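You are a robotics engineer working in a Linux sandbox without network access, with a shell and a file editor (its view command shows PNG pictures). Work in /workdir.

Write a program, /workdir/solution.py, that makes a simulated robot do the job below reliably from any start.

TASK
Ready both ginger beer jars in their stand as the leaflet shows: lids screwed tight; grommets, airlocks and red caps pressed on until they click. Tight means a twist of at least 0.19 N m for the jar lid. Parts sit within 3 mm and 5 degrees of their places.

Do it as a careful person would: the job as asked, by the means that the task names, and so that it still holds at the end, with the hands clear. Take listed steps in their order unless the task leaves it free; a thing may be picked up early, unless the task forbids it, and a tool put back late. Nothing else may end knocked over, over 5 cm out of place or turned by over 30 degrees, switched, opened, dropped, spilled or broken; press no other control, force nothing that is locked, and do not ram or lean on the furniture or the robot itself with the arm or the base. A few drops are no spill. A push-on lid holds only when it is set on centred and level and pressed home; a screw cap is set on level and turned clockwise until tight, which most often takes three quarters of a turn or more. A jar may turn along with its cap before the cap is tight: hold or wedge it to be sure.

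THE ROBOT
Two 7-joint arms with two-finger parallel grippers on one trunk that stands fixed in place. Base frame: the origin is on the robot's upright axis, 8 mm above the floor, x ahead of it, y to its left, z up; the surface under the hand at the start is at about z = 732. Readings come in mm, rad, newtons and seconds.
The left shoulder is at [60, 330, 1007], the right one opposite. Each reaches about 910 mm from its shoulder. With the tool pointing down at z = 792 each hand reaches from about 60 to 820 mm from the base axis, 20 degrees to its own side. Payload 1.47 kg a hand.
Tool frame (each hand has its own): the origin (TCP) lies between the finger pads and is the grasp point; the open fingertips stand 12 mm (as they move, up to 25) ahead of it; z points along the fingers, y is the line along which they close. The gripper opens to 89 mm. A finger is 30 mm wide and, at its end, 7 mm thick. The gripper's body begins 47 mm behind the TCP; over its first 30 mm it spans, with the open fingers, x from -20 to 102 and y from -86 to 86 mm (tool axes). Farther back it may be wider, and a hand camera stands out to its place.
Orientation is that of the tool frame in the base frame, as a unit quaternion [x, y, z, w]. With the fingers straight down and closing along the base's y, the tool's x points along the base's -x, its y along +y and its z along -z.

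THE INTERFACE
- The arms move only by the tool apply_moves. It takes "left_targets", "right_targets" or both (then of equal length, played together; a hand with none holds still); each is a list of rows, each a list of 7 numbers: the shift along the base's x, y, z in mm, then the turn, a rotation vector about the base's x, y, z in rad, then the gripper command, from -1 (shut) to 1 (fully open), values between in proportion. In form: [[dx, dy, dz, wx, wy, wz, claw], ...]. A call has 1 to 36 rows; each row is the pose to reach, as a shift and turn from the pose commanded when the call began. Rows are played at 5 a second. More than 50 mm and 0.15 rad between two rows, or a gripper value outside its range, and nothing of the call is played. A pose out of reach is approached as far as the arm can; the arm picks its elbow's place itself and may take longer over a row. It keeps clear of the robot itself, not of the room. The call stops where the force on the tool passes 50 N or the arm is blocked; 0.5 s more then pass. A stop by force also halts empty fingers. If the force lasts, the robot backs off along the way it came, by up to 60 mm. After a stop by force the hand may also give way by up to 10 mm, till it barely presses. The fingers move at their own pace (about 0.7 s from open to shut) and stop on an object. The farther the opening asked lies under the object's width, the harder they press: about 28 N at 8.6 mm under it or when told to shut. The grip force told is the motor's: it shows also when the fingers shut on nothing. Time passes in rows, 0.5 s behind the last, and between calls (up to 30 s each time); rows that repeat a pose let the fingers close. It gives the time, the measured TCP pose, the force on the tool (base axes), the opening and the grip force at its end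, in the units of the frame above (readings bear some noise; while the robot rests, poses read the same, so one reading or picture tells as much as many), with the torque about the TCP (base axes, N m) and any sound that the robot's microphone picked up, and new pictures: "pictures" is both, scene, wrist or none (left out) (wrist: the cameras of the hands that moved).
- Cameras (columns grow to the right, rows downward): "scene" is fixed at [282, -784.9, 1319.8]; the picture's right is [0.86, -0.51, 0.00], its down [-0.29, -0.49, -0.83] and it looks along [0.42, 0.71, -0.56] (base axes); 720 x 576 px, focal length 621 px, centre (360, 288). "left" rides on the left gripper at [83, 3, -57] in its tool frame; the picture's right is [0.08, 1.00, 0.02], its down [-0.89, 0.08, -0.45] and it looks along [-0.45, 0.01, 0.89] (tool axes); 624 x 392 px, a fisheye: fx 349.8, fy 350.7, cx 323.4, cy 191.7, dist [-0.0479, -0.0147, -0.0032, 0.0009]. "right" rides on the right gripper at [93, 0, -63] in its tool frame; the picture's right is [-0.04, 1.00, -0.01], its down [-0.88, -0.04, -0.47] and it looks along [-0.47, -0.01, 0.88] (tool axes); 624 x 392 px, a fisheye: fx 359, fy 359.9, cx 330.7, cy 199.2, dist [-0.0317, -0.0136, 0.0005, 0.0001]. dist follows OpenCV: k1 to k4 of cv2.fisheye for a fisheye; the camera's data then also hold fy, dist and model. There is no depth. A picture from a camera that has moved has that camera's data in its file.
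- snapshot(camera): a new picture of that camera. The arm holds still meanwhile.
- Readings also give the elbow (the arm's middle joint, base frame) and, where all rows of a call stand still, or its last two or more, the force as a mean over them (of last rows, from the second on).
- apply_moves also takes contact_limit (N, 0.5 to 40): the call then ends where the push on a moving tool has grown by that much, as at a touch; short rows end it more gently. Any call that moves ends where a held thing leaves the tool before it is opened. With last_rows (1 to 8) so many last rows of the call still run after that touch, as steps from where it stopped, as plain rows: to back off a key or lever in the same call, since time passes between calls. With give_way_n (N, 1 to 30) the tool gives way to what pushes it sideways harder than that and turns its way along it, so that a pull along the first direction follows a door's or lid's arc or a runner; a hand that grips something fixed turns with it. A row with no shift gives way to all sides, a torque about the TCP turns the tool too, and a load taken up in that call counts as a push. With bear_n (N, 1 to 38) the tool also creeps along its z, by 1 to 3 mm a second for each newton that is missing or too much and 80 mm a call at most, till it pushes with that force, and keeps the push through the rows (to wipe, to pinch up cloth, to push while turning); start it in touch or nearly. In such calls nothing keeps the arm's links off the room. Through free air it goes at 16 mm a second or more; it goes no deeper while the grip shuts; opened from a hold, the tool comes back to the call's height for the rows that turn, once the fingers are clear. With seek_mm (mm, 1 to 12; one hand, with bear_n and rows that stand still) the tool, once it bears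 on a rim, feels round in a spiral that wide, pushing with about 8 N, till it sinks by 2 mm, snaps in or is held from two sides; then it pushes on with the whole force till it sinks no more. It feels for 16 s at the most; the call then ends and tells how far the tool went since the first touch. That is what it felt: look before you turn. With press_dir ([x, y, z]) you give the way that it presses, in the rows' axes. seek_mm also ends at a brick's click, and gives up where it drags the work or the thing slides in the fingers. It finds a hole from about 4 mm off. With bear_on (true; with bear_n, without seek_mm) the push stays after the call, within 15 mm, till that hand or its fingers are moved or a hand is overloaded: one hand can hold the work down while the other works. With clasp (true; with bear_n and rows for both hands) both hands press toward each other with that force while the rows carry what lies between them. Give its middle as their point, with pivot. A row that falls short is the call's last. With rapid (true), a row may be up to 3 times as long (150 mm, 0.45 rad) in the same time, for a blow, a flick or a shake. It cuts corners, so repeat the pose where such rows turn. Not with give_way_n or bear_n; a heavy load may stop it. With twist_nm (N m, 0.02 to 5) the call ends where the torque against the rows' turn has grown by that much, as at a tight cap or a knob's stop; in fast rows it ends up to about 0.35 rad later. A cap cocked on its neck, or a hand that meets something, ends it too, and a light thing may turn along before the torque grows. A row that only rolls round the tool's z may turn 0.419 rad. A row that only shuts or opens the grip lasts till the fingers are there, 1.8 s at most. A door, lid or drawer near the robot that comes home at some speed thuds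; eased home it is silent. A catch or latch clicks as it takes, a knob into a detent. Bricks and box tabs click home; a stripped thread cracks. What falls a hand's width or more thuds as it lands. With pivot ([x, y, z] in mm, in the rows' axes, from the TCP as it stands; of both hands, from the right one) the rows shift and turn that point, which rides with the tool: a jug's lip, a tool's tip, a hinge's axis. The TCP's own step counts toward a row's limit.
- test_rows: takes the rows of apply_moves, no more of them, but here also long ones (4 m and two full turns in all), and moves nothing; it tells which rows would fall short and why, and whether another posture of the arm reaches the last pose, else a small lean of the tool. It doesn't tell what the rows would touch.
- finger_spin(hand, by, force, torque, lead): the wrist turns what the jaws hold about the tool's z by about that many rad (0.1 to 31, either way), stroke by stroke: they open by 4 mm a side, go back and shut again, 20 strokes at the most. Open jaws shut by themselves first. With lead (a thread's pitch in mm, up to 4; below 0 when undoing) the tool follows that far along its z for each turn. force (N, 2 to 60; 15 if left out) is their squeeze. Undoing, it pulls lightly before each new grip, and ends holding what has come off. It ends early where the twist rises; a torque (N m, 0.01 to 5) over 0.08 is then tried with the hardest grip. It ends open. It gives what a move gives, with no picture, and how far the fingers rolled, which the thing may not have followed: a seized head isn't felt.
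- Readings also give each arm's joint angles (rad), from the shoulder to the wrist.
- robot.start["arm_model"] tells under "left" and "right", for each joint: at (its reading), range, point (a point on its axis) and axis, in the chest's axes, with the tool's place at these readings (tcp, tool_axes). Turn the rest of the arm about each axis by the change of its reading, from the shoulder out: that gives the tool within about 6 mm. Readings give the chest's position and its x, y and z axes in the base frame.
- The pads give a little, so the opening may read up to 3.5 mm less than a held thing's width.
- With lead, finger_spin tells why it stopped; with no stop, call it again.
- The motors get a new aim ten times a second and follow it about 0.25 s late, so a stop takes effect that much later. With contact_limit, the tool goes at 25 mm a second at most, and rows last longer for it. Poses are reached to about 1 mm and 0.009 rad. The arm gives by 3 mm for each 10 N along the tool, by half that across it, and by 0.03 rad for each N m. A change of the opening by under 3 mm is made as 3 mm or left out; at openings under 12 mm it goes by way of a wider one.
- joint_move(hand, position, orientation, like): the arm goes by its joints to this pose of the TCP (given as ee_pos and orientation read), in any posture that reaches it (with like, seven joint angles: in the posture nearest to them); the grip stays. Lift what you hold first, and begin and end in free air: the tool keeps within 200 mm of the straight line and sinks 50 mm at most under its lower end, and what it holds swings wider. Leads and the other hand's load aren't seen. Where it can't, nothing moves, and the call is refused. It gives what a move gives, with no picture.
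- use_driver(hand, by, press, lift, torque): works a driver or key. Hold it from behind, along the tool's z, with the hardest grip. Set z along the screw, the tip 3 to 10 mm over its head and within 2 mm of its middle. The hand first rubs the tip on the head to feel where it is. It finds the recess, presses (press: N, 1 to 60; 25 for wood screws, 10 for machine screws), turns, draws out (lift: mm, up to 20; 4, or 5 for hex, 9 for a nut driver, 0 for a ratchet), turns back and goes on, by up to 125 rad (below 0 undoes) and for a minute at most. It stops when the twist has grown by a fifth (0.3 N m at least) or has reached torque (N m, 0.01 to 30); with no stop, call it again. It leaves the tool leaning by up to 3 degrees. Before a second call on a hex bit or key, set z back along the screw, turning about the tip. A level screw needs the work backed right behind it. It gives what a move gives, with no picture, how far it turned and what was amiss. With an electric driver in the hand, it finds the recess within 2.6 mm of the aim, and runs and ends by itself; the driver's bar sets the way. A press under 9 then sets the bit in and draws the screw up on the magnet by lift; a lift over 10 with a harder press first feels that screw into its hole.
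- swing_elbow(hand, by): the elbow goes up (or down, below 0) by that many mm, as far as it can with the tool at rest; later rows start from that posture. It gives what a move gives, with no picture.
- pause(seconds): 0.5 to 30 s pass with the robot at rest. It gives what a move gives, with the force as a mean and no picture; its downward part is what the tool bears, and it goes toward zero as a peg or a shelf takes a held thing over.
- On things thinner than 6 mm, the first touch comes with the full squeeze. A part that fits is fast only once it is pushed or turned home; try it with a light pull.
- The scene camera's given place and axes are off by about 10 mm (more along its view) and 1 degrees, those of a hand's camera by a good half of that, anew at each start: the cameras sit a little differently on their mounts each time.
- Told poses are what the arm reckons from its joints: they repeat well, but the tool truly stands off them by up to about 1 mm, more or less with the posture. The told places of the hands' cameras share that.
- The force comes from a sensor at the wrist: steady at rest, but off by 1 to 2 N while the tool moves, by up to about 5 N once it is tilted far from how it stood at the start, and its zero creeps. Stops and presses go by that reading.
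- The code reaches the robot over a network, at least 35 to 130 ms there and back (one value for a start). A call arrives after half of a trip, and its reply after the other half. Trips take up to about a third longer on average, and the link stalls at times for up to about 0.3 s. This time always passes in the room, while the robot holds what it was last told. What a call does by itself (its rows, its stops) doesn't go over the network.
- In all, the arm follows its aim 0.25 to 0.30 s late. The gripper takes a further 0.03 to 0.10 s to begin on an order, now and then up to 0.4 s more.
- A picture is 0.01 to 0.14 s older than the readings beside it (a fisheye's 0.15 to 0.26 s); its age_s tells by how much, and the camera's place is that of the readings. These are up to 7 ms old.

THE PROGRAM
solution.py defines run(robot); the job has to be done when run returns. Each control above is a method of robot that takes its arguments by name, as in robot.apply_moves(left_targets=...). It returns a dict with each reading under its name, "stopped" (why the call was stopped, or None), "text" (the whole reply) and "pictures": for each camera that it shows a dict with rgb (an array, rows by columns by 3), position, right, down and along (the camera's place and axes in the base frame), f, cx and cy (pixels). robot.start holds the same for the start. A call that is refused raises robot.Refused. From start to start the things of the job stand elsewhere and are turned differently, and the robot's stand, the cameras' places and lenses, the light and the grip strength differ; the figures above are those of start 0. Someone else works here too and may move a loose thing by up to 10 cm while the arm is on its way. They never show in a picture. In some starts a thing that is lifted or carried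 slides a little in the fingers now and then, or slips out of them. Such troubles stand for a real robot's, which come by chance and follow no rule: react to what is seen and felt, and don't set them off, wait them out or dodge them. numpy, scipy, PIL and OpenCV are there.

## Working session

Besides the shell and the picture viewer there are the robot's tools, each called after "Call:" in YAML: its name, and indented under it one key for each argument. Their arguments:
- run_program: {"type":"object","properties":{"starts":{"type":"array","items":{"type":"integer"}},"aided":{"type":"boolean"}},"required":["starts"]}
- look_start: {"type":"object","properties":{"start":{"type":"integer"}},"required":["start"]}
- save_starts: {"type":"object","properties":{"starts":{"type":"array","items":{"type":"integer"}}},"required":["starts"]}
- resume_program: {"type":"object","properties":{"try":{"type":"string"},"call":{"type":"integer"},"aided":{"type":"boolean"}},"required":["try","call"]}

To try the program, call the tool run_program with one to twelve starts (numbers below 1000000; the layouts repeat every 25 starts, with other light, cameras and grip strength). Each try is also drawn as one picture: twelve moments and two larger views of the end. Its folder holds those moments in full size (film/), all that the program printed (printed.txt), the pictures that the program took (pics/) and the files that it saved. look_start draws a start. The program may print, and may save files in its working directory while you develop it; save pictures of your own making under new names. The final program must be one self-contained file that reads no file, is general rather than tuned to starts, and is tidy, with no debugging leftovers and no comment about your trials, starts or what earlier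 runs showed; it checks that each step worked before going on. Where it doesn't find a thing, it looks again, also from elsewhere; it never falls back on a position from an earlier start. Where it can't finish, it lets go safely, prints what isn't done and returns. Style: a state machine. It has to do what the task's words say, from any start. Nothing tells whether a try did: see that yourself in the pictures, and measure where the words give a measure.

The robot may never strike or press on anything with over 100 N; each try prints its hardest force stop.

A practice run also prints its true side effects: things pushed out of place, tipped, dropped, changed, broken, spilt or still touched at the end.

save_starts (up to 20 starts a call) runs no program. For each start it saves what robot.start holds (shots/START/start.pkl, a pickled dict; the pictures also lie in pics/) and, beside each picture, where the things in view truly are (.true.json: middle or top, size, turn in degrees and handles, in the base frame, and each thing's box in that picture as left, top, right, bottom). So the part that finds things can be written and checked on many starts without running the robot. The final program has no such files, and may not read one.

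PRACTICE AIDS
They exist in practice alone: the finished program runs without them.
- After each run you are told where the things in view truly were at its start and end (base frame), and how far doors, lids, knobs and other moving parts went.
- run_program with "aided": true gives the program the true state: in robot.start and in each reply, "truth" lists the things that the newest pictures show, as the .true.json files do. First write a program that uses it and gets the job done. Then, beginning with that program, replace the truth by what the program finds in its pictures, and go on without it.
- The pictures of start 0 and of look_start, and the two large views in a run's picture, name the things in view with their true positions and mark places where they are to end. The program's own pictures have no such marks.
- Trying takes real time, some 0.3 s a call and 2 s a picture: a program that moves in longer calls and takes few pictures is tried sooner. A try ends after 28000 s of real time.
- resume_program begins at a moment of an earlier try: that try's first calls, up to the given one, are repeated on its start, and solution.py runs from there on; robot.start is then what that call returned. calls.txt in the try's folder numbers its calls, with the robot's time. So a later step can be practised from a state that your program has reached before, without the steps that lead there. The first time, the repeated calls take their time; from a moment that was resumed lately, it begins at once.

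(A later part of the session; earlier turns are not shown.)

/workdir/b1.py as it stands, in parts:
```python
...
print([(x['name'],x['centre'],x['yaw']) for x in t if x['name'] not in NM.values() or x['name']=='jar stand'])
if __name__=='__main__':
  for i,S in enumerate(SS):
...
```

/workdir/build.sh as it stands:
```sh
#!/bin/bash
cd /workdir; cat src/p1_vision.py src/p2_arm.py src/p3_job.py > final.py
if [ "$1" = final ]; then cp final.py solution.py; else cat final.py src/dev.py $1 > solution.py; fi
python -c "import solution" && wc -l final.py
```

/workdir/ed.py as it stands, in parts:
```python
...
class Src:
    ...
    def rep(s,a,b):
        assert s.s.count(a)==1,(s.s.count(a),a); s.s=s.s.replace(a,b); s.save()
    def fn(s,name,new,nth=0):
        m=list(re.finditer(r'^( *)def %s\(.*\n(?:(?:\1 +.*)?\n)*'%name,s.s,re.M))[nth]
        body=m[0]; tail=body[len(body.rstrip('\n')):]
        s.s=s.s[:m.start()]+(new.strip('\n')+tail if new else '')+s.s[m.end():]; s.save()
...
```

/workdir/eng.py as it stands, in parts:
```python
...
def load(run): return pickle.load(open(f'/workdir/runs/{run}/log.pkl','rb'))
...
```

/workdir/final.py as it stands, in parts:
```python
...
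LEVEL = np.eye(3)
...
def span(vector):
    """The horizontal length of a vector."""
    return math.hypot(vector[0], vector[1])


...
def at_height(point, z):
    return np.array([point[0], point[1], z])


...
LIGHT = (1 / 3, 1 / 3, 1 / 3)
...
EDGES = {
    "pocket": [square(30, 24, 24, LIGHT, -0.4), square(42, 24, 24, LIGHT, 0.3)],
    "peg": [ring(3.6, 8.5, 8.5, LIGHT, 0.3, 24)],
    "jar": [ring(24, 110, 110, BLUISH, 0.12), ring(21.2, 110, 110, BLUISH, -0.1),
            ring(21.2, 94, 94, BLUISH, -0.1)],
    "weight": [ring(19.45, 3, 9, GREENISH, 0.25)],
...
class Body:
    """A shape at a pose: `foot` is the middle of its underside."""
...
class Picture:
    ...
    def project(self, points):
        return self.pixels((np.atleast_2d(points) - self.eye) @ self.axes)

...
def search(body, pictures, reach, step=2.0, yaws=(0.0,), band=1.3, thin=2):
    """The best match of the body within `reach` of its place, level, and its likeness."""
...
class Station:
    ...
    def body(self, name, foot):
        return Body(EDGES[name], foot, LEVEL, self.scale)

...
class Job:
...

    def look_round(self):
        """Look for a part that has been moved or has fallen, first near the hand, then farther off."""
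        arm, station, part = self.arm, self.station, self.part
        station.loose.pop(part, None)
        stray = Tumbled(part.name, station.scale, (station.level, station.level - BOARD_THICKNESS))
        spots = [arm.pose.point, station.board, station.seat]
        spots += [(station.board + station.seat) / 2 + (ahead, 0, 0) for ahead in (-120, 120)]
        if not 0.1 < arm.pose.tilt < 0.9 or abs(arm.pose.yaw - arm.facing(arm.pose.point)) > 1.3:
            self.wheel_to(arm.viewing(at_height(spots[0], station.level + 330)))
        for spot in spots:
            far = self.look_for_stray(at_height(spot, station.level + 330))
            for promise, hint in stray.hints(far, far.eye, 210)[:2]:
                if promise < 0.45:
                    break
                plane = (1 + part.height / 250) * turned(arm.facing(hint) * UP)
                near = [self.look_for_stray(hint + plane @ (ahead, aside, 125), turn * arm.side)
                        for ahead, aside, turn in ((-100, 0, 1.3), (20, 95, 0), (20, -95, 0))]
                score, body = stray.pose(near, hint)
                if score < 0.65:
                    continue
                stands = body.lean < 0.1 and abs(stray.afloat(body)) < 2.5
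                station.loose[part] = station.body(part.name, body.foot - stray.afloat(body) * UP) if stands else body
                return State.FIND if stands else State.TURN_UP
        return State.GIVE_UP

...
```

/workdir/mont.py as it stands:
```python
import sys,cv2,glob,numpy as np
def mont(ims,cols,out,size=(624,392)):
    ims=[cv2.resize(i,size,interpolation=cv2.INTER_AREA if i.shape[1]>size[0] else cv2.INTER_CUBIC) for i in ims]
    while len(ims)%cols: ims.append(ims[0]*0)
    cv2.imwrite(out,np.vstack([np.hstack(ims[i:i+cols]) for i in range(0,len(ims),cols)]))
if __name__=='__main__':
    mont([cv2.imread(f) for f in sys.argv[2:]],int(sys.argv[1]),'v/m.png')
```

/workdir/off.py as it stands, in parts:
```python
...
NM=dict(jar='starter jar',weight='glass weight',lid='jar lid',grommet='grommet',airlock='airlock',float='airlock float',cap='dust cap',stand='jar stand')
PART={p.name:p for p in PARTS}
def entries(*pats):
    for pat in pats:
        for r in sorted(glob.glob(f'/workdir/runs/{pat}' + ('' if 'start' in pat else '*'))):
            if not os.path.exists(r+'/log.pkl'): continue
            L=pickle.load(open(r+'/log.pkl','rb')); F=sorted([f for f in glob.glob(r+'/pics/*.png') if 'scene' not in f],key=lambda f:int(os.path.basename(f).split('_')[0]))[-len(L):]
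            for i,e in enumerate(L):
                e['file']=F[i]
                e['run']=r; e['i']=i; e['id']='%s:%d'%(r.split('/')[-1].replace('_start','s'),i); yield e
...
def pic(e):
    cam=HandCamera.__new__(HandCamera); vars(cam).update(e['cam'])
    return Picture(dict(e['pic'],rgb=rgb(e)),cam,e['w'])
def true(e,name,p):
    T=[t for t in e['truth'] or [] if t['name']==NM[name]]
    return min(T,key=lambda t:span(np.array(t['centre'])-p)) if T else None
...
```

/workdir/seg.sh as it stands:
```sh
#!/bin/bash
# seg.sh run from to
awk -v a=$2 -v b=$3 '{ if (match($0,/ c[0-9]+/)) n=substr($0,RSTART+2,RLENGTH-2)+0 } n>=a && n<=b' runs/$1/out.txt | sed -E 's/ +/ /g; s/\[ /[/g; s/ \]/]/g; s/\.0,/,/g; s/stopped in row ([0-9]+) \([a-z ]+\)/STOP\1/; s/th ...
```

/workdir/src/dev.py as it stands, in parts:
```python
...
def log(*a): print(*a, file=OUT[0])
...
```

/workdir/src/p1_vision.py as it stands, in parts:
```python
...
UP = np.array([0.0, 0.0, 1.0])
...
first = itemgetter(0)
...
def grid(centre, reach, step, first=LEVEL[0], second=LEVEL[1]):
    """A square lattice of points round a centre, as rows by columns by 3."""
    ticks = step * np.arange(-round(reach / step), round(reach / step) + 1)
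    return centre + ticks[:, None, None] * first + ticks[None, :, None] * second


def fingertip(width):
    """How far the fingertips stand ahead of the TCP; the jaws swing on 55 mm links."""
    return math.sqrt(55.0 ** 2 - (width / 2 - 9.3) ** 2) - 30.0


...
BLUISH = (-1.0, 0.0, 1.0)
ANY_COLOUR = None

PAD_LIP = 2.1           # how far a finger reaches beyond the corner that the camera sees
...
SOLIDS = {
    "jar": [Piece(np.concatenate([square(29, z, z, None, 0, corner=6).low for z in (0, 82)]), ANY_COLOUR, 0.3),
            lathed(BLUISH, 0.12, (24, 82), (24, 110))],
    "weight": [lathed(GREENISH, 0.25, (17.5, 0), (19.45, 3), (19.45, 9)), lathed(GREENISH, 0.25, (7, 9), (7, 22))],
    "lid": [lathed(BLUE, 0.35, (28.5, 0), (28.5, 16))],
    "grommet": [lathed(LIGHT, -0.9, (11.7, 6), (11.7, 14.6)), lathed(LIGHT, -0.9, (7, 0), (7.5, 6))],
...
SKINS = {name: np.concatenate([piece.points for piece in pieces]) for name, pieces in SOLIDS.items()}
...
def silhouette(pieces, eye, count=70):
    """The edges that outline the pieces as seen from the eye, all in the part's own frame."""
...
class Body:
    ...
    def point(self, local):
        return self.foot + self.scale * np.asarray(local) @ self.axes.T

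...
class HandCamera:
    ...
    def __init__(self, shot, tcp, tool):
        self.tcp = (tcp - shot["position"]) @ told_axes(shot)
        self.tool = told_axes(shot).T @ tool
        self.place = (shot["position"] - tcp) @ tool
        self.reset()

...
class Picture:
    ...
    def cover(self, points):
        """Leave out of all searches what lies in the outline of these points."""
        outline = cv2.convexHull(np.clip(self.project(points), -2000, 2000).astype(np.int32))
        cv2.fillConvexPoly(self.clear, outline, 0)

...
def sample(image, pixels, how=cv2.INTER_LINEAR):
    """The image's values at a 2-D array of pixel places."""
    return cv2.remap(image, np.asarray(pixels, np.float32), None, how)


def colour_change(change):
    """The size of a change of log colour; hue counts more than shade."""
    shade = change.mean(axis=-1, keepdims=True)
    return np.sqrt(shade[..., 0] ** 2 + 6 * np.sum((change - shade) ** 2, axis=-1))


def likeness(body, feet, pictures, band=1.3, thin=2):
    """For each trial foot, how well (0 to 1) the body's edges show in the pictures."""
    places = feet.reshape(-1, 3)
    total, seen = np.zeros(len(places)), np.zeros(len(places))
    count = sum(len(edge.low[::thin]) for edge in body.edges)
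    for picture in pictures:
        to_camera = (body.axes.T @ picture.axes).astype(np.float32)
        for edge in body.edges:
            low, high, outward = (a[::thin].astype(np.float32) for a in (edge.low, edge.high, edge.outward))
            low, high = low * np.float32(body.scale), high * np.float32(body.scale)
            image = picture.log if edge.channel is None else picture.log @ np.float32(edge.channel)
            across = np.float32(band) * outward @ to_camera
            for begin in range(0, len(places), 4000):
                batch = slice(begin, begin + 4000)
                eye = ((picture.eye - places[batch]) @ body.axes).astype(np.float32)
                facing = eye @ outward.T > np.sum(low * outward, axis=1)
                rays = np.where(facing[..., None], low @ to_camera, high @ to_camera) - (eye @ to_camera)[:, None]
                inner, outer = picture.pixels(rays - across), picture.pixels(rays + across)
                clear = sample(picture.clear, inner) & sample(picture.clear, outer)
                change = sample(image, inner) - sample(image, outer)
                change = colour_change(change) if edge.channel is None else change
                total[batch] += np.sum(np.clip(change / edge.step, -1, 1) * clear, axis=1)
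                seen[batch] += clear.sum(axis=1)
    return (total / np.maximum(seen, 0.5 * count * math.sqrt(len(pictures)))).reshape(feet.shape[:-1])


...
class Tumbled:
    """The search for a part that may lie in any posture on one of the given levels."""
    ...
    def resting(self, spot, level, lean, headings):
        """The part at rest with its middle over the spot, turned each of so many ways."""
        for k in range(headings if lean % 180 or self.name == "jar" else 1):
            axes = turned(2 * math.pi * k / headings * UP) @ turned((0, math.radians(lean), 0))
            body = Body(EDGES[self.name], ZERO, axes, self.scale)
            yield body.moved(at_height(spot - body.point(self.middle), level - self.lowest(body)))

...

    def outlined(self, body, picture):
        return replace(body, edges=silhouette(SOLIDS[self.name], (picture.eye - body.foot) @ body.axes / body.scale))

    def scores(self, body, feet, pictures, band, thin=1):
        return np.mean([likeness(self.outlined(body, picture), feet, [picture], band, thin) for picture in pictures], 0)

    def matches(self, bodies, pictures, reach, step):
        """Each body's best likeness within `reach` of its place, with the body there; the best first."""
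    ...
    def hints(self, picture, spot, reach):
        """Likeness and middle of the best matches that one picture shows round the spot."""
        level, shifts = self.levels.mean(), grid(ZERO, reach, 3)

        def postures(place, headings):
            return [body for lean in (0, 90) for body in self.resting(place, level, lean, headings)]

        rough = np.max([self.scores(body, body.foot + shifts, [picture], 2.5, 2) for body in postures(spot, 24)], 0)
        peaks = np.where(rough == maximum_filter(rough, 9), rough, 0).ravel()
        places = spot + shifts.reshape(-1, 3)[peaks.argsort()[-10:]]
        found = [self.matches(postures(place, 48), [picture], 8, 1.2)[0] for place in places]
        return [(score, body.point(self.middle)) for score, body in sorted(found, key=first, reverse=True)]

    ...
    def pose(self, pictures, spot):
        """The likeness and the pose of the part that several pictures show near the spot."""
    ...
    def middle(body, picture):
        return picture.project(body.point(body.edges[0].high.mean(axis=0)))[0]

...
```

```bash
cd /workdir && cat > c1.py <<'EOF'
import json,glob,numpy as np
np.set_printoptions(linewidth=200,suppress=True,precision=0)
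rows=[]
for s in range(25):
    T={}
    for f in glob.glob(f'shots/{s}/pics/*.true.json'):
        d=json.load(open(f)); d=d if isinstance(d,list) else d.get('things',d)
        for t in d: T[(t['name'],tuple(t.get('centre',t.get('top',[0,0,0]))))]=t
    if s==0: print(sorted({k[0] for k in T})); print([ (t['name'],t.get('size')) for t in T.values() if 'board' in t['name'] or 'leaf' in t['name']])
    g=lambda n:[np.array(k[1]) for k in T if n in k[0]]
    print(s,'stand',[p[:2] for p in g('jar stand')],'boards',[p[:2] for p in g('board')],'leaflet',[p[:2] for p in g('leaflet')],'jar',[p[:2] for p in g('starter')])
EOF
python c1.py | sed 's/array//g; s/[()]//g' | cut -c1-260
```

```text
['airlock', 'airlock float', 'dust cap', 'glass weight', 'grommet', 'jar lid', 'jar stand', 'parts board', 'starter jar']
['parts board', [241.0, 279.0, 22.0]]
0 stand [[ 655., -149.]] boards [[ 590., -387.]] leaflet [] jar [[805.,  20.], [ 684., -360.]]
1 stand [[ 624., -137.]] boards [[ 602., -397.]] leaflet [] jar [[776.,  55.], [ 682., -343.]]
2 stand [[687.,  -1.]] boards [[ 676., -255.]] leaflet [] jar [[797., 184.], [ 757., -193.]]
3 stand [[ 750., -123.]] boards [[715., 117.]] leaflet [] jar [[798.,  64.], [ 704., -315.]]
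4 stand [[751., 109.]] boards [[ 727., -149.]] leaflet [] jar [[759., 311.], [789., -69.]]
5 stand [[686., -51.]] boards [[687., 200.]] leaflet [] jar [[793., 137.], [ 787., -257.]]
6 stand [[671., -14.]] boards [[ 689., -262.]] leaflet [] jar [[768., 212.], [ 777., -212.]]
7 stand [[757., -62.]] boards [[694., 210.]] leaflet [] jar [[750., 143.], [ 773., -260.]]
8 stand [[707.,  66.]] boards [[631., 328.]] leaflet [] jar [[725., 274.], [784., -94.]]
9 stand [[744., 130.]] boards [[ 740., -135.]] leaflet [] jar [[717., 309.], [789., -53.]]
10 stand [[676.,  91.]] boards [[620., 320.]] leaflet [] jar [[723., 287.], [738., -88.]]
11 stand [[674.,  88.]] boards [[ 755., -144.]] leaflet [] jar [[761., 300.], [806., -49.]]
12 stand [[693., -73.]] boards [[693., 205.]] leaflet [] jar [[756., 125.], [ 727., -279.]]
13 stand [[ 683., -147.]] boards [[718., 108.]] leaflet [] jar [[799.,  31.], [ 720., -341.]]
14 stand [[ 657., -132.]] boards [[ 636., -370.]] leaflet [] jar [[791.,  50.], [ 703., -325.]]
15 stand [[692., -12.]] boards [[679., 265.]] leaflet [] jar [[730., 185.], [ 764., -198.]]
16 stand [[656.,  93.]] boards [[622., 343.]] leaflet [] jar [[704., 283.], [774., -60.]]
17 stand [[ 711., -142.]] boards [[ 647., -379.]] leaflet [] jar [[798.,  65.], [ 749., -299.]]
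18 stand [[ 645., -202.]] boards [[741.,  71.]] leaflet [] jar [[778., -60.], [ 646., -396.]]
19 stand [[690.,   6.]] boards [[662., 239.]] leaflet [] jar [[735., 192.], [ 759., -154.]]
20 stand [[ 702., -144.]] boards [[ 627., -394.]] leaflet [] jar [[794.,  -4.], [ 726., -363.]]
21 stand [[705.,  67.]] boards [[ 701., -182.]] leaflet [] jar [[734., 263.], [759., -98.]]
22 stand [[715.,  86.]] boards [[632., 334.]] leaflet [] jar [[725., 302.], [786., -91.]]
23 stand [[ 641., -178.]] boards [[ 584., -428.]] leaflet [] jar [[764.,   9.], [ 656., -346.]]
24 stand [[708.,   8.]] boards [[689., 253.]] leaflet [] jar [[738., 168.], [ 787., -199.]]
```

```bash
cd /workdir && cat > c2.py <<'EOF'
from off import *
from multiprocessing import Pool
def f(run):
    E=list(entries(run)); out=[]
    for hand in ('left','right'):
        S=[e for e in E if e['state']=='survey' and e['hand']==hand][-6:]
        N=[e for e in E if e['state']!='survey' and e['hand']==hand]
        if not N: continue
        n=N[0]
        P=[pic(dict(e,cam=n['cam'])) for e in S]
        board=np.mean([v[0] for v in n['loose'].values()],0)
        t=min([t for e in S for t in e['truth'] if t['name']=='starter jar'],key=lambda t:span(t['centre']-board))
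        g=Body(EDGES['jar'],at_height(board,n['level']),LEVEL,n['scale']); r=[]
        for ps in [P[1:]]+[[p] for p in P]+[[P[1],P[2],P[4]]]:
            b,_=search(g,ps,200,2.0,band=1.6); b,s=search(b,ps,6,1.0)
            r.append('%.2f%s'%(s,' ' if span(b.foot-t['centre'])<4 else 'x'))
        out.append(run+' '+hand[0]+' '+' '.join(r))
    return '\n'.join(out)
if __name__=='__main__':
    runs=[r.split('/')[-1] for r in sorted(glob.glob('runs/01[567]_*'))]
    with Pool(2) as p:
        for o in p.imap(f,runs): print(o)
EOF
time python c2.py
```

```text
015_start12 l 0.83  0.52  0.71  0.87  0.47x 0.94  0.45x 0.83 
015_start12 r 0.71  0.54  0.79  0.44x 0.68  0.65  0.42x 0.71 
015_start19 l 0.70  0.51  0.77  0.33x 0.40x 0.64  0.32x 0.70 
015_start19 r 0.74  0.55x 0.67  0.84  0.45x 0.82  0.41x 0.74 
015_start20 l 0.53  0.74  0.59  0.43x 0.48x 0.43  0.33x 0.53 
015_start20 r 0.77  0.57  0.82  0.75  0.38x 0.76  0.47x 0.77 
015_start21 l 0.86  0.74  0.98  0.97  0.35x 0.82  0.37x 0.87 
015_start21 r 0.74  0.68  0.75  0.57  0.60x 0.75  0.51x 0.74 
015_start22 l 0.77  0.46  0.92  0.78  0.36x 0.70  0.33x 0.77 
015_start22 r 0.69  0.66  0.77  0.75  0.50x 0.50x 0.39x 0.69 
015_start30 l 0.32  0.67  0.38x 0.49x 0.43x 0.40x 0.41x 0.27x
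015_start30 r 0.56  0.57  0.36x 0.57x 0.75  0.60  0.42x 0.50 
015_start33 l 0.85  0.70  0.96  0.53x 0.42x 0.67  0.51x 0.85 
015_start33 r 0.53  0.75  0.59  0.39x 0.36x 0.50x 0.39x 0.55 
015_start34 l 0.84  0.46  0.87  0.41x 0.38x 0.80  0.36x 0.84 
015_start34 r 0.74  0.50x 0.74  0.80  0.54x 0.90  0.49x 0.76 
016_start0 l 0.62  0.62  0.40x 0.54  0.78  0.72  0.40x 0.59 
016_start0 r 0.73  0.34  0.75  0.67  0.83  0.67  0.55x 0.70 
016_start11 l 0.61  0.56  0.54  0.39x 0.40x 0.67  0.48x 0.59 
016_start11 r 0.63  0.74  0.44x 0.75  0.53x 0.75  0.65x 0.63 
016_start13 l 0.66  0.77  0.52  0.36x 0.87  0.73  0.35x 0.61 
016_start13 r 0.69  0.73  0.82  0.44x 0.54x 0.67  0.37x 0.69 
016_start15 l 0.88  0.69  0.87  0.93  0.34x 0.97  0.36x 0.92 
016_start15 r 0.78  0.56  0.74  0.69  0.43x 0.87  0.45x 0.78 
016_start18 l 0.70  0.73  0.57  0.77  0.40x 0.86  0.41x 0.70 
016_start18 r 0.82  0.42x 0.99  0.75  0.44x 0.93  0.46x 0.89 
016_start23 l 0.59  0.40x 0.33x 0.71  0.54  0.82  0.55x 0.61 
016_start23 r 0.79  0.47  0.73  0.85  0.38x 0.94  0.45x 0.84 
016_start5 l 0.21x 0.55  0.30x 0.38x 0.43x 0.42x 0.35x 0.22x
016_start5 r 0.55  0.53  0.29x 0.38x 0.73  0.61  0.37x 0.49 
016_start8 l 0.84  0.68  0.99  0.36x 0.39x 0.68  0.32x 0.84 
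016_start8 r 0.49  0.74  0.59  0.54x 0.43x 0.34x 0.47x 0.49 
017_start11 l 0.60  0.56  0.54  0.37x 0.43x 0.69  0.45x 0.58 
017_start11 r 0.58  0.77  0.47x 0.78  0.46x 0.75  0.55x 0.58 
017_start15 l 0.90  0.72  0.88  0.94  0.36x 0.97  0.36x 0.92 
017_start15 r 0.79  0.57  0.76  0.69  0.39x 0.84  0.42x 0.79 
017_start23 l 0.55  0.39x 0.36x 0.73  0.51  0.80  0.44x 0.57 
017_start23 r 0.76  0.45  0.72  0.84  0.80  0.97  0.56  0.83 
017_start3 l 0.77  0.60  0.88  0.66  0.68  0.66  0.32x 0.77 
017_start3 r 0.84  0.43  0.98  0.74  0.52x 0.93  0.36x 0.91 
017_start5 l 0.20x 0.57  0.32x 0.37x 0.41x 0.39x 0.26x 0.21x
017_start5 r 0.54  0.52  0.31x 0.59  0.72  0.59  0.40x 0.48 
017_start8 l 0.83  0.67  0.99  0.39x 0.38x 0.61  0.35x 0.83 
017_start8 r 0.50  0.77  0.57  0.56x 0.40x 0.32x 0.42x 0.50 
real	1m13.485s
user	2m23.014s
sys	0m1.565s
```

```bash
cd /workdir && cat b6.py; grep -h POSE runs/017_*/out.txt | sed -E 's/\[ */[/; s/\]//' | awk '{e=0; gsub(/\[/,"",$11); e=sqrt($11^2+$12^2); k=$2 (e<8?" ok":" FALSE"); s[k]=s[k] " " $3} END{for(k in s) print k, s[k]}' | sort | cut -c1-400; grep -nE "^  pic" runs/017_start23/out.txt | sed -n '28,44p' | cut -c1-30 | tr '\n' ' '
```

```text
from off import *
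from multiprocessing import Pool
D=[d for d in drops() if len(sys.argv)<2 or d[0]['part'] in sys.argv[1:]]
def one(i):
    far,near,t=D[i]; c=np.array(t['centre'],float); T=Tumbled(far['part'],far['scale'],(far['level'],far['level']-10)); P=[pic(e) for e in near]
    if not all(0<p.project(c)[0][0]<624 and 0<p.project(c)[0][1]<392 for p in P) or t['centre'][2]<700: return None
    t0=time.time(); F=pic(far); H=T.hints(F,at_height(F.eye,far['level']),170); hs,h=H[0]; h2=max([a for a,p in H if span(p-c)>25]+[0]); t1=time.time()
    ok=span(h-c)<22; sc,b=T.pose(P,h if ok else c); mid=b.point(PART[far['part']].height/2*UP)
    bad=abs(math.degrees(b.lean)-t['tilt'])>7 or np.linalg.norm(mid-c)>2.5
    g='gape %.2f %.2f'%(T.gaping(b,P),T.gaping(b.moved(ZERO,math.pi*b.axes[:,1],T.middle),P)) if T.name in MOUTHS else ''
    return far['part'],'%s %-7s t%3d hint %.2f d%3d | %.2f lean %3.0f err %s %s %s'%(far['id'][3:],far['part'],t['tilt'],hs,span(h-c),sc,math.degrees(b.lean),mid-c,g,'BAD' if bad else ''),bad or not ok,[draw(e,p,[T.outlined(b,p)],200,1.,c) for e,p in zip(near,P)] if bad else [],sc,hs,(t1-t0,time.time()-t1),h2,(i,b.foot,b.axes),T.afloat(b)
R=sorted([r for r in Pool(2).map(one,range(len(D))) if r],key=first)
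for r in R:
    if r[2] or len(sys.argv)>1: print(r[1])
for n in PART:
    g=[r for r in R if r[0]==n and not r[2]]
    if g: print(n,len(g),'score min %.2f'%min(r[4] for r in g),'hint min %.2f'%min(r[5] for r in g),'false max %.2f'%max(r[7] for r in g),np.mean([r[6] for r in g],0),np.array([r[9] for r in g]))
ims=sum([r[3] for r in R],[])
if ims: mont(ims[:24],6,'v/m.png',(200,200))
pickle.dump([r[8] for r in R],open('v/fits.pkl','wb'))
airlock FALSE  0.33 0.37 0.58 0.63 0.68 0.33 0.29 0.54 0.63 0.67 0.53 0.43 0.60 0.62 0.66 0.54 0.43 0.54 0.63 0.66 0.47 0.31 0.53 0.59 0.68 0.37 0.32 0.55 0.59 0.68 0.53 0.45 0.54 0.56 0.63 0.63 0.29 0.33 0.40 0.40
airlock ok  0.93 0.98 0.98 0.97 0.99 0.98 0.88 0.91 0.87 0.82 0.88 0.91 0.94 0.96 0.98 0.98 0.98 0.94 0.99
cap ok  0.88 0.88 0.85 0.95 0.85 0.83 0.90 0.96
float ok  0.83 0.93 0.83
grommet ok  1.00 1.00 1.00 0.99 1.00 1.00 1.00 0.99 0.97 1.00 0.99 0.97 0.98 0.98 1.00 1.00 1.00 0.99 1.00 1.00 1.00 1.00 0.99 1.00 1.00 1.00 1.00 1.00
jar FALSE  0.65 0.58 0.66 0.55 0.43 0.73 0.78 0.65 0.83 0.57 0.54 0.39 0.43 0.31 0.43 0.51 0.32 0.44 0.46 0.42 0.69 0.70 0.22 0.67 0.67 0.61 0.65 0.44 0.29 0.46 0.55 0.63 0.64 0.47 0.47 0.52 0.31 0.54 0.54
jar ok  0.92 0.94 0.94 0.92 0.93 0.91 0.93 0.92 0.92 0.91 0.76 0.79
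lid ok  0.78 0.93 0.74 0.75 0.77 0.76 0.72 0.76 0.85 0.92
weight ok  0.94 0.79 0.91 0.74 0.88 0.98
141:  pic 27 c65 [658.0, -346. 144:  pic 28 c67 [658.0, -346. 146:  pic 29 c69 [658.0, -346. 148:  pic 30 c71 [658.0, -346. 155:  pic 31 c74 [658.0, -346. 158:  pic 32 c76 [658.0, -346. 160:  pic 33 c78 [658.0, -346. 162:  pic 34 c80 [658.0, -346. 177:  pic 35 c91 [658.0, -346. 180:  pic 36 c93 [658.0, -346. 182:  pic 37 c95 [658.0, -346. 184:  pic 38 c97 [658.0, -346. 197:  pic 39 c106 [658.0, -346 200:  pic 40 c108 [658.0, -346 202:  pic 41 c110 [658.0, -346 204:  pic 42 c112 [658.0, -346 207:  pic 43 c114 [658.0, -346 
```

```bash
cd /workdir && cp -r src old/src_ctx4 && python - <<'EOF'
from ed import *
s=Src('p1_vision.py')
s.rep('''                change = sample(image, inner) - sample(image, outer)
                change = colour_change(change) if edge.channel is None else change
''','''                inside = sample(image, inner)
                change = inside - sample(image, outer)
                if edge.channel is None:
                    change = colour_change(change) * (inside @ np.float32(BLUISH) < -0.4)
''')
s.rep('ANY_COLOUR = None\n','GINGER = None           # any change of colour, with a warm one inside\n')
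s.rep('''    def outlined(self, body, picture):
        return replace(body, edges=silhouette(SOLIDS[self.name], (picture.eye - body.foot) @ body.axes / body.scale))
''','''    def outlined(self, body, picture):
        eye = (picture.eye - body.foot) @ body.axes / body.scale
        if self.name == "jar" and body.lean < 0.5:
            return replace(body, edges=silhouette(SOLIDS["jar"][:1], eye) + EDGES["jar"])
        return replace(body, edges=silhouette(SOLIDS[self.name], eye))
''')
EOF
cat ed.py; sed -i 's/ANY_COLOUR/GINGER/g' src/p1_vision.py; ./build.sh; cat > c3.py <<'EOF'
from off import *
from multiprocessing import Pool
E=list(entries('017_start23'))
def f(a):
    i,name=a; e=E[i]; T=Tumbled(name,e['scale'],(e['level'],e['level']-10)); F=pic(e); P=[pic(x) for x in E[i+1:i+4]]
    H=T.hints(F,np.array([720,-660,0.]),75)[:2]
    return '%d %s '%a+' '.join('%.2f>%.2f'%(s,T.pose(P,h)[0]) for s,h in H)
if __name__=='__main__':
    with Pool(2) as p: print('\n'.join(p.map(f,[(i,n) for n in PART for i in (27,35)])))
EOF
time python c3.py
```

```text
import re
class Src:
    def __init__(s,p): s.p='/workdir/src/'+p; s.s=open(s.p).read()
    def rep(s,a,b):
        assert s.s.count(a)==1,(s.s.count(a),a); s.s=s.s.replace(a,b); s.save()
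    def fn(s,name,new,nth=0):
        m=list(re.finditer(r'^( *)def %s\(.*\n(?:(?:\1 +.*)?\n)*'%name,s.s,re.M))[nth]
        body=m[0]; tail=body[len(body.rstrip('\n')):]
        s.s=s.s[:m.start()]+(new.strip('\n')+tail if new else '')+s.s[m.end():]; s.save()
    def save(s): open(s.p,'w').write(s.s)
1553 final.py
27 jar 0.50>0.36 0.49>0.33
35 jar 0.41>0.41 0.37>0.30
27 weight 0.87>0.31 0.83>0.54
35 weight 0.59>0.28 0.57>0.35
27 lid 0.53>0.24 0.52>0.20
35 lid 0.54>0.21 0.50>0.28
27 grommet 0.47>0.34 0.39>0.18
35 grommet 0.41>0.23 0.38>0.23
27 airlock 0.97>0.50 0.85>0.48
35 airlock 0.71>0.37 0.71>0.56
27 float 0.51>0.52 0.51>0.43
35 float 0.48>0.39 0.45>0.44
27 cap 0.38>0.17 0.38>0.17
35 cap 0.36>0.26 0.31>0.13
real	0m29.684s
user	0m56.789s
sys	0m0.195s
```

```bash
cd /workdir && python - <<'EOF'
from ed import *
s=Src('p1_vision.py')
s.rep('''def fingertip(width):''','''def in_range(points):
    """Whether points lie at a distance from the robot at which its hands can work on the bench."""
    distance = np.hypot(points[..., 0], points[..., 1])
    return (distance > 500) & (distance < 855)


def fingertip(width):''')
s.rep('''np.where(rough == maximum_filter(rough, 9), rough, 0).ravel()''','''(rough * (rough == maximum_filter(rough, 9)) * in_range(spot + shifts)).ravel()''')
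EOF
./build.sh; cat > c4.py <<'EOF'
from off import *
from multiprocessing import Pool
def known(e,E):
    # cover what the program knew
    pts=[]
    for hand in ('left','right'):
        prev=[x for x in E[:e['i']+1] if x['hand']==hand and x['loose']] or [x for x in E if x['hand']==hand and x['loose']]
        x=prev[-1]
        if x['state']=='survey': x=([y for y in E if y['hand']==hand and y['state']!='survey'] or [x])[0]
        pts+=[Body([],f,a,x['scale']).point(SKINS[n]) for n,(f,a) in x['loose'].items() if not(hand==e['hand'] and n==e['part'])]
        if x['pocket'] is not None: pts.append(Body([],*x['pocket'],x['scale']).point([(a,b,c) for a in(-44,44) for b in(-44,44) for c in(-13,24)]))
    return pts
def cov(e,E):
    p=pic(e)
    for k in known(e,E): p.cover(k)
    return p
def f(run):
    E=list(entries(run)); out=[]; nf=nn=0
    for i,e in enumerate(E):
        if e['part']!=sys.argv[1] or e['state'] not in('look_round','far'): continue
        if e['pic']['position'][2]<e['level']+290: continue
        T=Tumbled(e['part'],e['scale'],(e['level'],e['level']-10)); F=cov(e,E); t=true(e,e['part'],F.eye)
        if not t or nf>=6: continue
        nf+=1; c=np.array(t['centre'])
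        H=T.hints(F,F.eye,210)[:2]; s='%s t%d d%d '%(e['id'],t['tilt'],span(c-F.eye))+' '.join('%.2f(%d)'%(a,span(h-c)) for a,h in H)
        N=E[i+1:i+4]
        if len(N)==3 and all(n['state'] in('look_round','near') and n['pic']['position'][2]<e['level']+290 for n in N):
            P=[cov(n,E) for n in N]; mid=(P[1].eye+P[2].eye)/2
            sc,b=T.pose(P,c if span(mid-c)<60 else min([h for _,h in H],key=lambda h:span(h-mid))); s+=' | pose %.2f lean %d err %d'%(sc,math.degrees(b.lean),span(b.point(PART[e['part']].height/2*UP)-c))
        out.append(s)
    return out
if __name__=='__main__':
    with Pool(2) as p:
        for o in p.imap(f,[r.split('/')[-1] for r in sorted(glob.glob('runs/'+sys.argv[2]+'_*'))]):
            for l in o: print(l)
EOF
time python c4.py jar '01[67]'
```

```text
1559 final.py
016s0:15 t90 d122 0.89(15) 0.63(16) | pose 0.95 lean 89 err 1
016s0:48 t90 d115 0.86(16) 0.81(114) | pose 0.87 lean 90 err 0
016s13:15 t0 d4 0.92(1) 0.71(222) | pose 0.93 lean 0 err 0
017s15:15 t90 d21 0.82(13) 0.76(100) | pose 0.61 lean 88 err 106
017s15:19 t90 d118 0.85(325) 0.75(102) | pose 0.59 lean 87 err 125
017s15:29 t90 d142 0.93(11) 0.72(73) | pose 0.92 lean 90 err 2
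017s15:33 t90 d20 0.83(14) 0.66(231) | pose 0.94 lean 90 err 1
017s15:37 t90 d17 0.83(13) 0.57(194) | pose 0.93 lean 91 err 1
017s15:41 t90 d21 0.83(12) 0.59(198) | pose 0.92 lean 89 err 0
017s23:15 t0 d0 0.85(1) 0.62(69) | pose 0.35 lean 0 err 0
017s23:22 t0 d60 0.68(2) 0.62(115) | pose 0.76 lean 0 err 1
017s23:27 t0 d160 0.77(4) 0.51(50) | pose 0.36 lean 1 err 1
017s23:31 t0 d180 0.76(2) 0.59(45) | pose 0.35 lean 1 err 1
017s23:35 t0 d172 0.73(2) 0.63(53) | pose 0.35 lean 1 err 0
017s23:39 t0 d188 0.76(3) 0.71(171) | pose 0.33 lean 92 err 171
017s5:19 t0 d434 0.61(282) 0.61(265)
017s5:20 t0 d439 0.62(284) 0.60(287)
017s5:35 t0 d588 0.67(531) 0.65(530)
017s5:36 t0 d592 0.74(534) 0.73(534)
017s5:37 t0 d570 0.69(522) 0.65(520)
017s5:38 t0 d570 0.65(520) 0.61(535)
017s8:15 t0 d28 0.89(174) 0.84(157) | pose 0.47 lean 87 err 149
017s8:22 t0 d53 0.68(1) 0.58(148) | pose 0.19 lean 94 err 15
017s8:29 t0 d189 0.71(289) 0.69(167) | pose 0.49 lean 93 err 273
017s8:36 t0 d105 0.78(154) 0.62(75) | pose 0.52 lean 88 err 151
017s8:43 t0 d199 0.65(292) 0.61(312) | pose 0.21 lean 88 err 305
real	3m18.090s
user	6m24.950s
sys	0m0.583s
```

```bash
cd /workdir && cat > c5.py <<'EOF'
from c4 import *
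ims=[]
for run,ids in (('017_start8',(15,22,29,36)),('017_start15',(15,19)),('017_start23',(22,39))):
    E=list(entries(run))
    for i in ids:
        e=E[i]; F=cov(e,E); c=np.array(true(e,'jar',F.eye)['centre'])
        g=Body(EDGES['jar'],at_height(F.eye,e['level']),LEVEL,e['scale']); b,_=search(g,[F],210,2.,band=1.6); b,s=search(b,[F],6,1.)
        m=np.sqrt(np.abs(cv2.cornerMinEigenVal(F.log@np.float32(LIGHT),5)))
        m=cv2.medianBlur(np.uint8(np.clip(m*4000,0,255)),21)
        T=Tumbled('jar',e['scale'],(e['level'],e['level']-10)); H=T.hints(F,F.eye,210)[:5]
        at=lambda p:int(sample(m,F.project(p)[None])[0,0])
        print(e['id'],'ring %.2f d%d'%(s,span(b.foot-c)),'true',at(c),['%.2f(%d) m%d'%(a,span(h-c),at(h)) for a,h in H])
        im=rgb(e)[...,::-1]*(.4+.6*F.clear[...,None]); im=np.uint8(im).copy()
        for a,h in H[:2]: cv2.circle(im,tuple(int(x) for x in F.project(h)[0]),6,(0,255,0),2)
        if i in(15,): ims+=[im,cv2.cvtColor(m,cv2.COLOR_GRAY2BGR)]
mont(ims,2,'v/m.png',(468,294))
EOF
python c5.py
```

```text
017s8:15 ring 0.95 d1 true 72 ['0.89(174) m53', '0.84(157) m75', '0.78(0) m77', '0.69(148) m94', '0.66(199) m143']
017s8:22 ring 0.92 d0 true 99 ['0.68(1) m108', '0.58(148) m95', '0.58(92) m59', '0.57(60) m33', '0.56(70) m19']
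017s8:29 ring 0.59 d1 true 89 ['0.71(289) m72', '0.69(167) m77', '0.61(84) m97', '0.57(304) m108', '0.54(263) m82']
017s8:36 ring 0.76 d1 true 94 ['0.78(154) m64', '0.62(75) m45', '0.60(201) m0', '0.60(90) m14', '0.59(69) m30']
017s15:15 ring 0.41 d192 true 154 ['0.82(13) m130', '0.76(100) m87', '0.62(173) m67', '0.59(70) m120', '0.59(112) m76']
017s15:19 ring 0.52 d304 true 177 ['0.85(325) m120', '0.75(102) m110', '0.71(96) m75', '0.68(14) m134', '0.65(277) m98']
017s23:22 ring 0.80 d0 true 107 ['0.68(2) m109', '0.62(115) m35', '0.52(135) m82', '0.49(82) m66', '0.47(61) m34']
017s23:39 ring 0.82 d1 true 125 ['0.76(3) m146', '0.71(171) m16', '0.70(57) m184', '0.57(34) m118', '0.54(55) m33']
```

View /workdir/v/m.png

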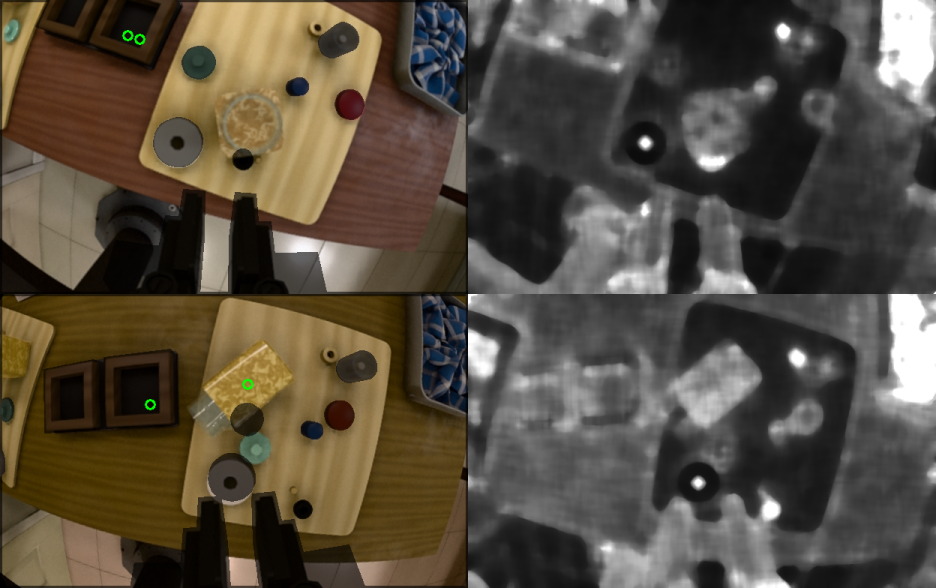

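```bash
cd /workdir && python - <<'EOF'
from ed import *
s=Src('p1_vision.py')
s.fn('hints','''
    def hints(self, picture, reach):
        """Likeness and middle of the best matches that a picture shows within `reach` of its viewpoint."""
        level = self.levels.mean()
        spots = grid(at_height(picture.eye, level + self.middle[2]), reach, 3)

        def postures(spot, headings):
            return [body for lean in (0, 90) for body in self.resting(spot, level, lean, headings)]

        rough = np.max([self.scores(body, grid(body.foot, reach, 3), [picture], 2.5, 2)
                        for body in postures(picture.eye, 24)], axis=0)
        rough *= (rough == maximum_filter(rough, 13)) * in_range(spots) * sample(picture.clear, picture.project(spots))
        found = [self.matches(postures(spot, 48), [picture], 8, 1.2)[0]
                 for spot in spots.reshape(-1, 3)[rough.ravel().argsort()[-10:]]]
        return [(score, body.point(self.middle)) for score, body in sorted(found, key=first, reverse=True)]
''')
EOF
./build.sh; sed -i 's/T.hints(F,F.eye,210)/T.hints(F,210)/' c4.py; sed -i 's/T.hints(F,at_height(F.eye,far\[.level.\]),170)/T.hints(F,170)/' b6.py; python c4.py jar '01[67]' | cut -d'|' -f1 | paste - - ; python b6.py
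```

```text
1561 final.py
016s0:15 t90 d122 0.63(16) 0.62(66) 	016s0:48 t90 d115 0.86(16) 0.81(114) 
016s13:15 t0 d4 0.92(1) 0.57(179) 	017s15:15 t90 d21 0.82(13) 0.62(173) 
017s15:19 t90 d118 0.85(325) 0.68(14) 	017s15:29 t90 d142 0.72(73) 0.70(34) 
017s15:33 t90 d20 0.66(231) 0.60(77) 	017s15:37 t90 d17 0.63(148) 0.59(102) 
017s15:41 t90 d21 0.63(146) 0.59(103) 	017s23:15 t0 d0 0.85(1) 0.62(69) 
017s23:22 t0 d60 0.68(2) 0.62(115) 	017s23:27 t0 d160 0.77(4) 0.51(50) 
017s23:31 t0 d180 0.59(45) 0.54(19) 	017s23:35 t0 d172 0.63(53) 0.59(171) 
017s23:39 t0 d188 0.71(171) 0.70(57) 	017s5:19 t0 d434 0.61(283) 0.52(439)
017s5:20 t0 d439 0.62(284) 0.60(287)	017s5:35 t0 d588 0.65(530) 0.59(548)
017s5:36 t0 d592 0.43(626) 0.13(570)	017s5:37 t0 d570 0.65(520) 0.61(541)
017s5:38 t0 d570 0.65(520) 0.60(545)	017s8:15 t0 d28 0.78(0) 0.58(56) 
017s8:22 t0 d53 0.68(1) 0.58(92) 	017s8:29 t0 d189 0.55(302) 0.51(149) 
017s8:36 t0 d105 0.62(75) 0.58(80) 	017s8:43 t0 d199 0.55(177) 0.53(144) 
s0:22 airlock t 90 hint 1.00 d 36 | 0.78 lean  89 err [-0.1  0.6 -0.4]  
s0:55 airlock t  0 hint 1.00 d 98 | 0.88 lean   2 err [ 0.5 -0.9  0.2]  
s11:20 airlock t  0 hint 1.00 d 79 | 0.88 lean   0 err [ 0.3  0.2 -1. ]  
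s11:59 airlock t  0 hint 1.00 d 54 | 0.88 lean   2 err [ 1.3 -0.7 -0.2]  
s13:54 airlock t 66 hint 1.00 d 87 | 0.85 lean  65 err [ 0.7  0.4 -0.4]  
s15:20 airlock t 90 hint 0.98 d103 | 0.97 lean  91 err [ 0.6 -0.4 -1.2]  
s15:56 airlock t 90 hint 0.97 d 96 | 0.92 lean  91 err [0.9 0.5 0.4]  
s18:40 airlock t 91 hint 1.00 d124 | 0.85 lean  90 err [ 0.7 -0.2 -0.6]  
s23:20 airlock t  0 hint 1.00 d102 | 0.84 lean   2 err [-0.6 -0.3 -0.2]  
s23:67 airlock t  0 hint 1.00 d106 | 0.84 lean   1 err [ 1.1  0.1 -0.6]  
s5:17 airlock t 91 hint 1.00 d111 | 0.93 lean  90 err [-0.3 -0.  -0.5]  
s5:54 airlock t 90 hint 1.00 d 73 | 0.96 lean  90 err [ 0.   0.3 -0.8]  
s8:20 airlock t 90 hint 1.00 d 65 | 0.86 lean  90 err [0.3 1.  0.7]  
s8:48 airlock t 90 hint 1.00 d 88 | 0.96 lean  90 err [ 0.4 -0.2 -0.2]  
s23:41 cap     t159 hint 0.71 d  1 | 0.94 lean 180 err [-0.2  0.7 -1.3] gape 0.61 0.00 BAD
s5:33 cap     t148 hint 0.93 d  0 | 0.83 lean 180 err [-0.5  0.  -3. ] gape 0.08 0.00 BAD
s18:47 float   t 89 hint 0.85 d  0 | 0.98 lean  91 err [ 0.4  0.6 -2.6] gape 0.02 -0.01 BAD
s23:48 weight  t136 hint 0.55 d 32 | 0.85 lean 136 err [ 0.6 -0.1  1.3]  
jar 3 score min 0.88 hint min 0.86 false max 0.78 [9.8 1.8] [-2.6 -1.6 -0.5]
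weight 10 score min 0.82 hint min 0.52 false max 0.63 [2.8 1.6] [-1.3  0.5 -1.   0.9 -0.1  1.4  0.4  0.5 -0.4 -0.9]
lid 11 score min 0.80 hint min 0.91 false max 0.60 [2.2 0.5] [-0.2 -0.1 -0.4 -0.8  0.5  1.9  0.3  0.6 -0.6  0.3  0.6]
grommet 8 score min 0.89 hint min 0.77 false max 0.46 [2.7 1.2] [-0.2 -0.6 -1.5  1.5 -0.6 -0.6 -0.7  0.2]
float 12 score min 0.69 hint min 0.74 false max 0.46 [2.2 0.5] [-3.2  0.3 -0.6  0.5 -0.8 -0.6  0.4 -0.7 -1.2 -0.7 -0.7 -0.4]
cap 5 score min 0.82 hint min 0.70 false max 0.31 [2.2 0.5] [-1.4 -1.  -1.2 -0.4 -0. ]
```

```bash
cd /workdir && python - <<'EOF'
from ed import *
s=Src('p1_vision.py')
s.rep("maximum_filter(rough, 13)","maximum_filter(rough, 7)")
s.rep('''[-10:]]]
        return [(score, body.point(self.middle)) for score, body in sorted(found, key=first, reverse=True)]
''','''[-14:]]]
        hints = []
        for score, body in sorted(found, key=first, reverse=True):
            if score > 0.45 and all(span(body.point(self.middle) - hint) > 20 for hint in hints):
                hints.append(body.point(self.middle))
        return hints
''')
s.rep('"""Likeness and middle of the best matches that a picture shows within `reach` of its viewpoint."""','"""Where the middle of the part may be, within `reach` of a picture\'s viewpoint; the likeliest first."""')
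EOF
./build.sh; sed -i "s/' '.join('%.2f(%d)'%(a,span(h-c)) for a,h in H)/' '.join('(%d)'%span(h-c) for h in H)/; s/\[h for _,h in H\]/H/; s/if len(N)==3 and/if 0 and/" c4.py; python c4.py jar '01[67]' | paste - - -
```

```text
1565 final.py
016s0:15 t90 d122 (15) (70)	016s0:48 t90 d115 (16) (114)	016s13:15 t0 d4 (1) (22)
017s15:15 t90 d21 (13) (151)	017s15:19 t90 d118 (325) (14)	017s15:29 t90 d142 (34) (73)
017s15:33 t90 d20 (231) (2)	017s15:37 t90 d17 (2) (148)	017s15:41 t90 d21 (146) (9)
017s23:15 t0 d0 (1) (69)	017s23:22 t0 d60 (2) (115)	017s23:27 t0 d160 (4) (50)
017s23:31 t0 d180 (2) (45)	017s23:35 t0 d172 (2) (53)	017s23:39 t0 d188 (3) (171)
017s5:19 t0 d434 (282) (301)	017s5:20 t0 d439 (284) (287)	017s5:35 t0 d588 (531) (540)
017s5:36 t0 d592 (547) (557)	017s5:37 t0 d570 (522) (520)	017s5:38 t0 d570 (520) (542)
017s8:15 t0 d28 (0) (56)	017s8:22 t0 d53 (1) (92)	017s8:29 t0 d189 (302) (2)
017s8:36 t0 d105 (75) (1)	017s8:43 t0 d199 (174) (292)	
```

```bash
cd /workdir && ls runs/017_start8; cat rep.py | head -30; tail -5 runs/017_start8/printed.txt | cut -c1-300; ./seg.sh 015_start34 698 712 | cut -c1-150
```

```text
calls.txt
film
film.png
log.pkl
out.txt
pics
printed.txt
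solution.py
import sys,glob,re,pickle,numpy as np
# compact report of anything off the plain path
for r in sorted(glob.glob(f'runs/{sys.argv[1]}*')):
    L=open(r+'/out.txt').read().split('\n'); print('==',r[5:]); seq={}; key=None; ev={}; j6=9; el=9999; st=''
    for l in L:
        if l.startswith('STATE'):
            w=l.split(); st=w[-3]
            if len(w)==6 and st not in('choose','finish'): key=(w[1][0],w[2]); seq.setdefault(key,[]).append((st,w[-2]))
        elif l.startswith('CAL'): cal=l
        elif l.startswith(('Trace','  File','NOTE')) or 'Error' in l: print(l)
        elif l.startswith('HELD'):
            m=re.search(r'err \[([^]]*)\]',l)
            if 'SLIDE' in l or m and np.linalg.norm(np.array(m[1].split(),float))>2.3: ev.setdefault(key,[]).append(' '.join(l.split()[3:]))
        elif l.startswith('   c'):
            m=re.search(r'j \[([^]]*)\] el \[([^]]*)\](.*)',l); j6=min(j6,float(m[1].split()[3])); el=min(el,float(m[2].split()[1])); n=re.sub(r'(stops so far|hardest press of base)[^|]*','',m[3]).strip()
            n=re.sub(r'stopped in row \d+ \(\w+ hand\): the force on the tool changed[^|]*','touch' if st in('grasp','find','carry') else '',n).replace('heard: snap','').strip(' |')
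            n=re.sub(r'stopped in row (\d+) \(\w+ hand\): the held thing left the tool.*',r'' if st=='press' else r'LEFT\1',n).strip(' |')
            if n: ev.setdefault(key,[]).append(l.split()[0]+' '+st+' '+n[:110])
    for k,v in seq.items():
        names=[s for s,_ in v]; n=[int(v[i+1][1][1:])-int(v[i][1][1:]) for i in range(len(v)-1) if v[i][0]=='set']
        if len(set(names))<len(names) or names[-1]!='tick_off' or k in ev or max(n+[0])>9: print('  ',*k,v[0][1],' '.join(n[:4] for n in names) if len(set(names))<len(names) or names[-1]!='tick_off' else '','set',n,*ev.get(k,[]))
    print('   j6min',j6,'elbow',el,ev.get(None,''),[l for l in L if l.startswith('STATE')][-1][-11:])
left jar: ready
right jar: not done: jar, weight, lid, grommet, airlock, float, cap
 c698 r 1 [748.6 81.5 956.6] F [-1.6 0. 5.5] w 24.0 0.5 
 c699 r 1 [748.7 81.4 956.5] F [-1.5 0.3 7.2] w 24.0 0.6 
 c700 r 1 [749. 81.4 956.3] F [-2.2 0.2 9.5] w 24.0 0.2 
 c701 r 1 [748.7 81.4 956.2] F [-1.2 0.3 11.1] w 24.0 0.5 
 c702 r 1 [748.8 81.5 956.1] F [-2. -0.1 13.6] w 24.0 0.5 
 c703 r 1 [748.8 81.6 956.] F [-2.5 -0.3 15.4] w 24.3 1.1 
 c704 r 1 [748.8 81.6 956.] F [-2.5 -0.5 17.7] w 24.3 0.1 
 c705 r 1 [748.5 81.3 955.9] F [-1.5 0.2 19.6] w 24.3 1.1 
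 c706 r 1 [747.9 83. 954.7] F [-4.1 0.3 20.2] w 20.4 2.2 heard: snap, pop
 c707 r 8 [749. 81.4 966.3] F [-1. 0.6 0.8] w 24.0 0.1 heard: snap | STOP8: the held thing left the tool
 c708 r 2 [748.3 80.5 970.9] F [-1.1 0.5 1.] w 24.0 0.1 
STATE right cap tick_off c708 t1108
STATE right cap choose c708 t1108
STATE right cap finish c708 t1108
 c709 r 1 [748.4 80.5 971.1] F [-1.4 0.6 0.8] w 24.0 0.1 
 c710 r 16 [389.2 -329.6 1022.] F [0. -0.1 0.4] w 24.0 0.0 
 c711 r 0 [390.3 -329.7 1022.4] F [-0.5 0.1 0.9] w 24.0 0.1 
```

```bash
cd /workdir && cat > c6.py <<'EOF'
from off import *
R={}
for e in entries('01[2-57]'):
    if e['part']=='cap' and e['state']=='check' and e['truth']:
        g={n:true(e,n,e['seat']) for n in NM}
        R[e['id'].split(':')[0],e['hand']]=(g,e['scale'])
for a,b in(('float','airlock'),('weight','jar'),('cap','airlock'),('airlock','lid')):
    d=[(span(np.subtract(g[a]['centre'],g[b]['centre'])),g[a]['tilt']) for g,s in R.values() if g[a] and g[b]]
    d=[x for x in d if x[0]<20]
    print(a,len(d),sorted(Counter(round(x[0],1) for x in d).items()),'tilt',sorted(Counter(x[1] for x in d).items()))
R={}
for e in entries('01[2-57]'):
    if e['part'] in('float','weight') and e['state']=='check' and e['truth']:
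        a,b=true(e,e['part'],e['seat']),true(e,'airlock' if e['part']=='float' else 'jar',e['seat'])
        if a and b: R[e['part'],e['id'].split(':')[0],e['hand']]=(round(span(np.subtract(a['centre'],b['centre'])),1),a['tilt'])
for n in('float','weight'):
    d=[v for k,v in R.items() if k[0]==n]; print(n,len(d),sorted(Counter(x[0] for x in d).items()),'tilt',sorted(Counter(x[1] for x in d).items()))
EOF
python c6.py
```

```text
float 50 [(0.0, 11), (1.0, 18), (1.4, 11), (2.0, 6), (2.2, 2), (2.8, 1), (3.2, 1)] tilt [(0, 50)]
weight 51 [(0.0, 4), (1.0, 20), (1.4, 21), (2.0, 4), (2.2, 2)] tilt [(0, 51)]
cap 50 [(0.0, 29), (1.0, 19), (1.4, 2)] tilt [(0, 50)]
airlock 49 [(0.0, 49)] tilt [(0, 49)]
float 51 [(0.0, 10), (1.0, 16), (1.4, 12), (2.0, 6), (2.2, 4), (3.2, 1), (3.6, 1), (101.8, 1)] tilt [(0, 50), (114, 1)]
weight 57 [(0.0, 4), (1.0, 25), (1.4, 20), (2.0, 7), (2.2, 1)] tilt [(0, 57)]
```

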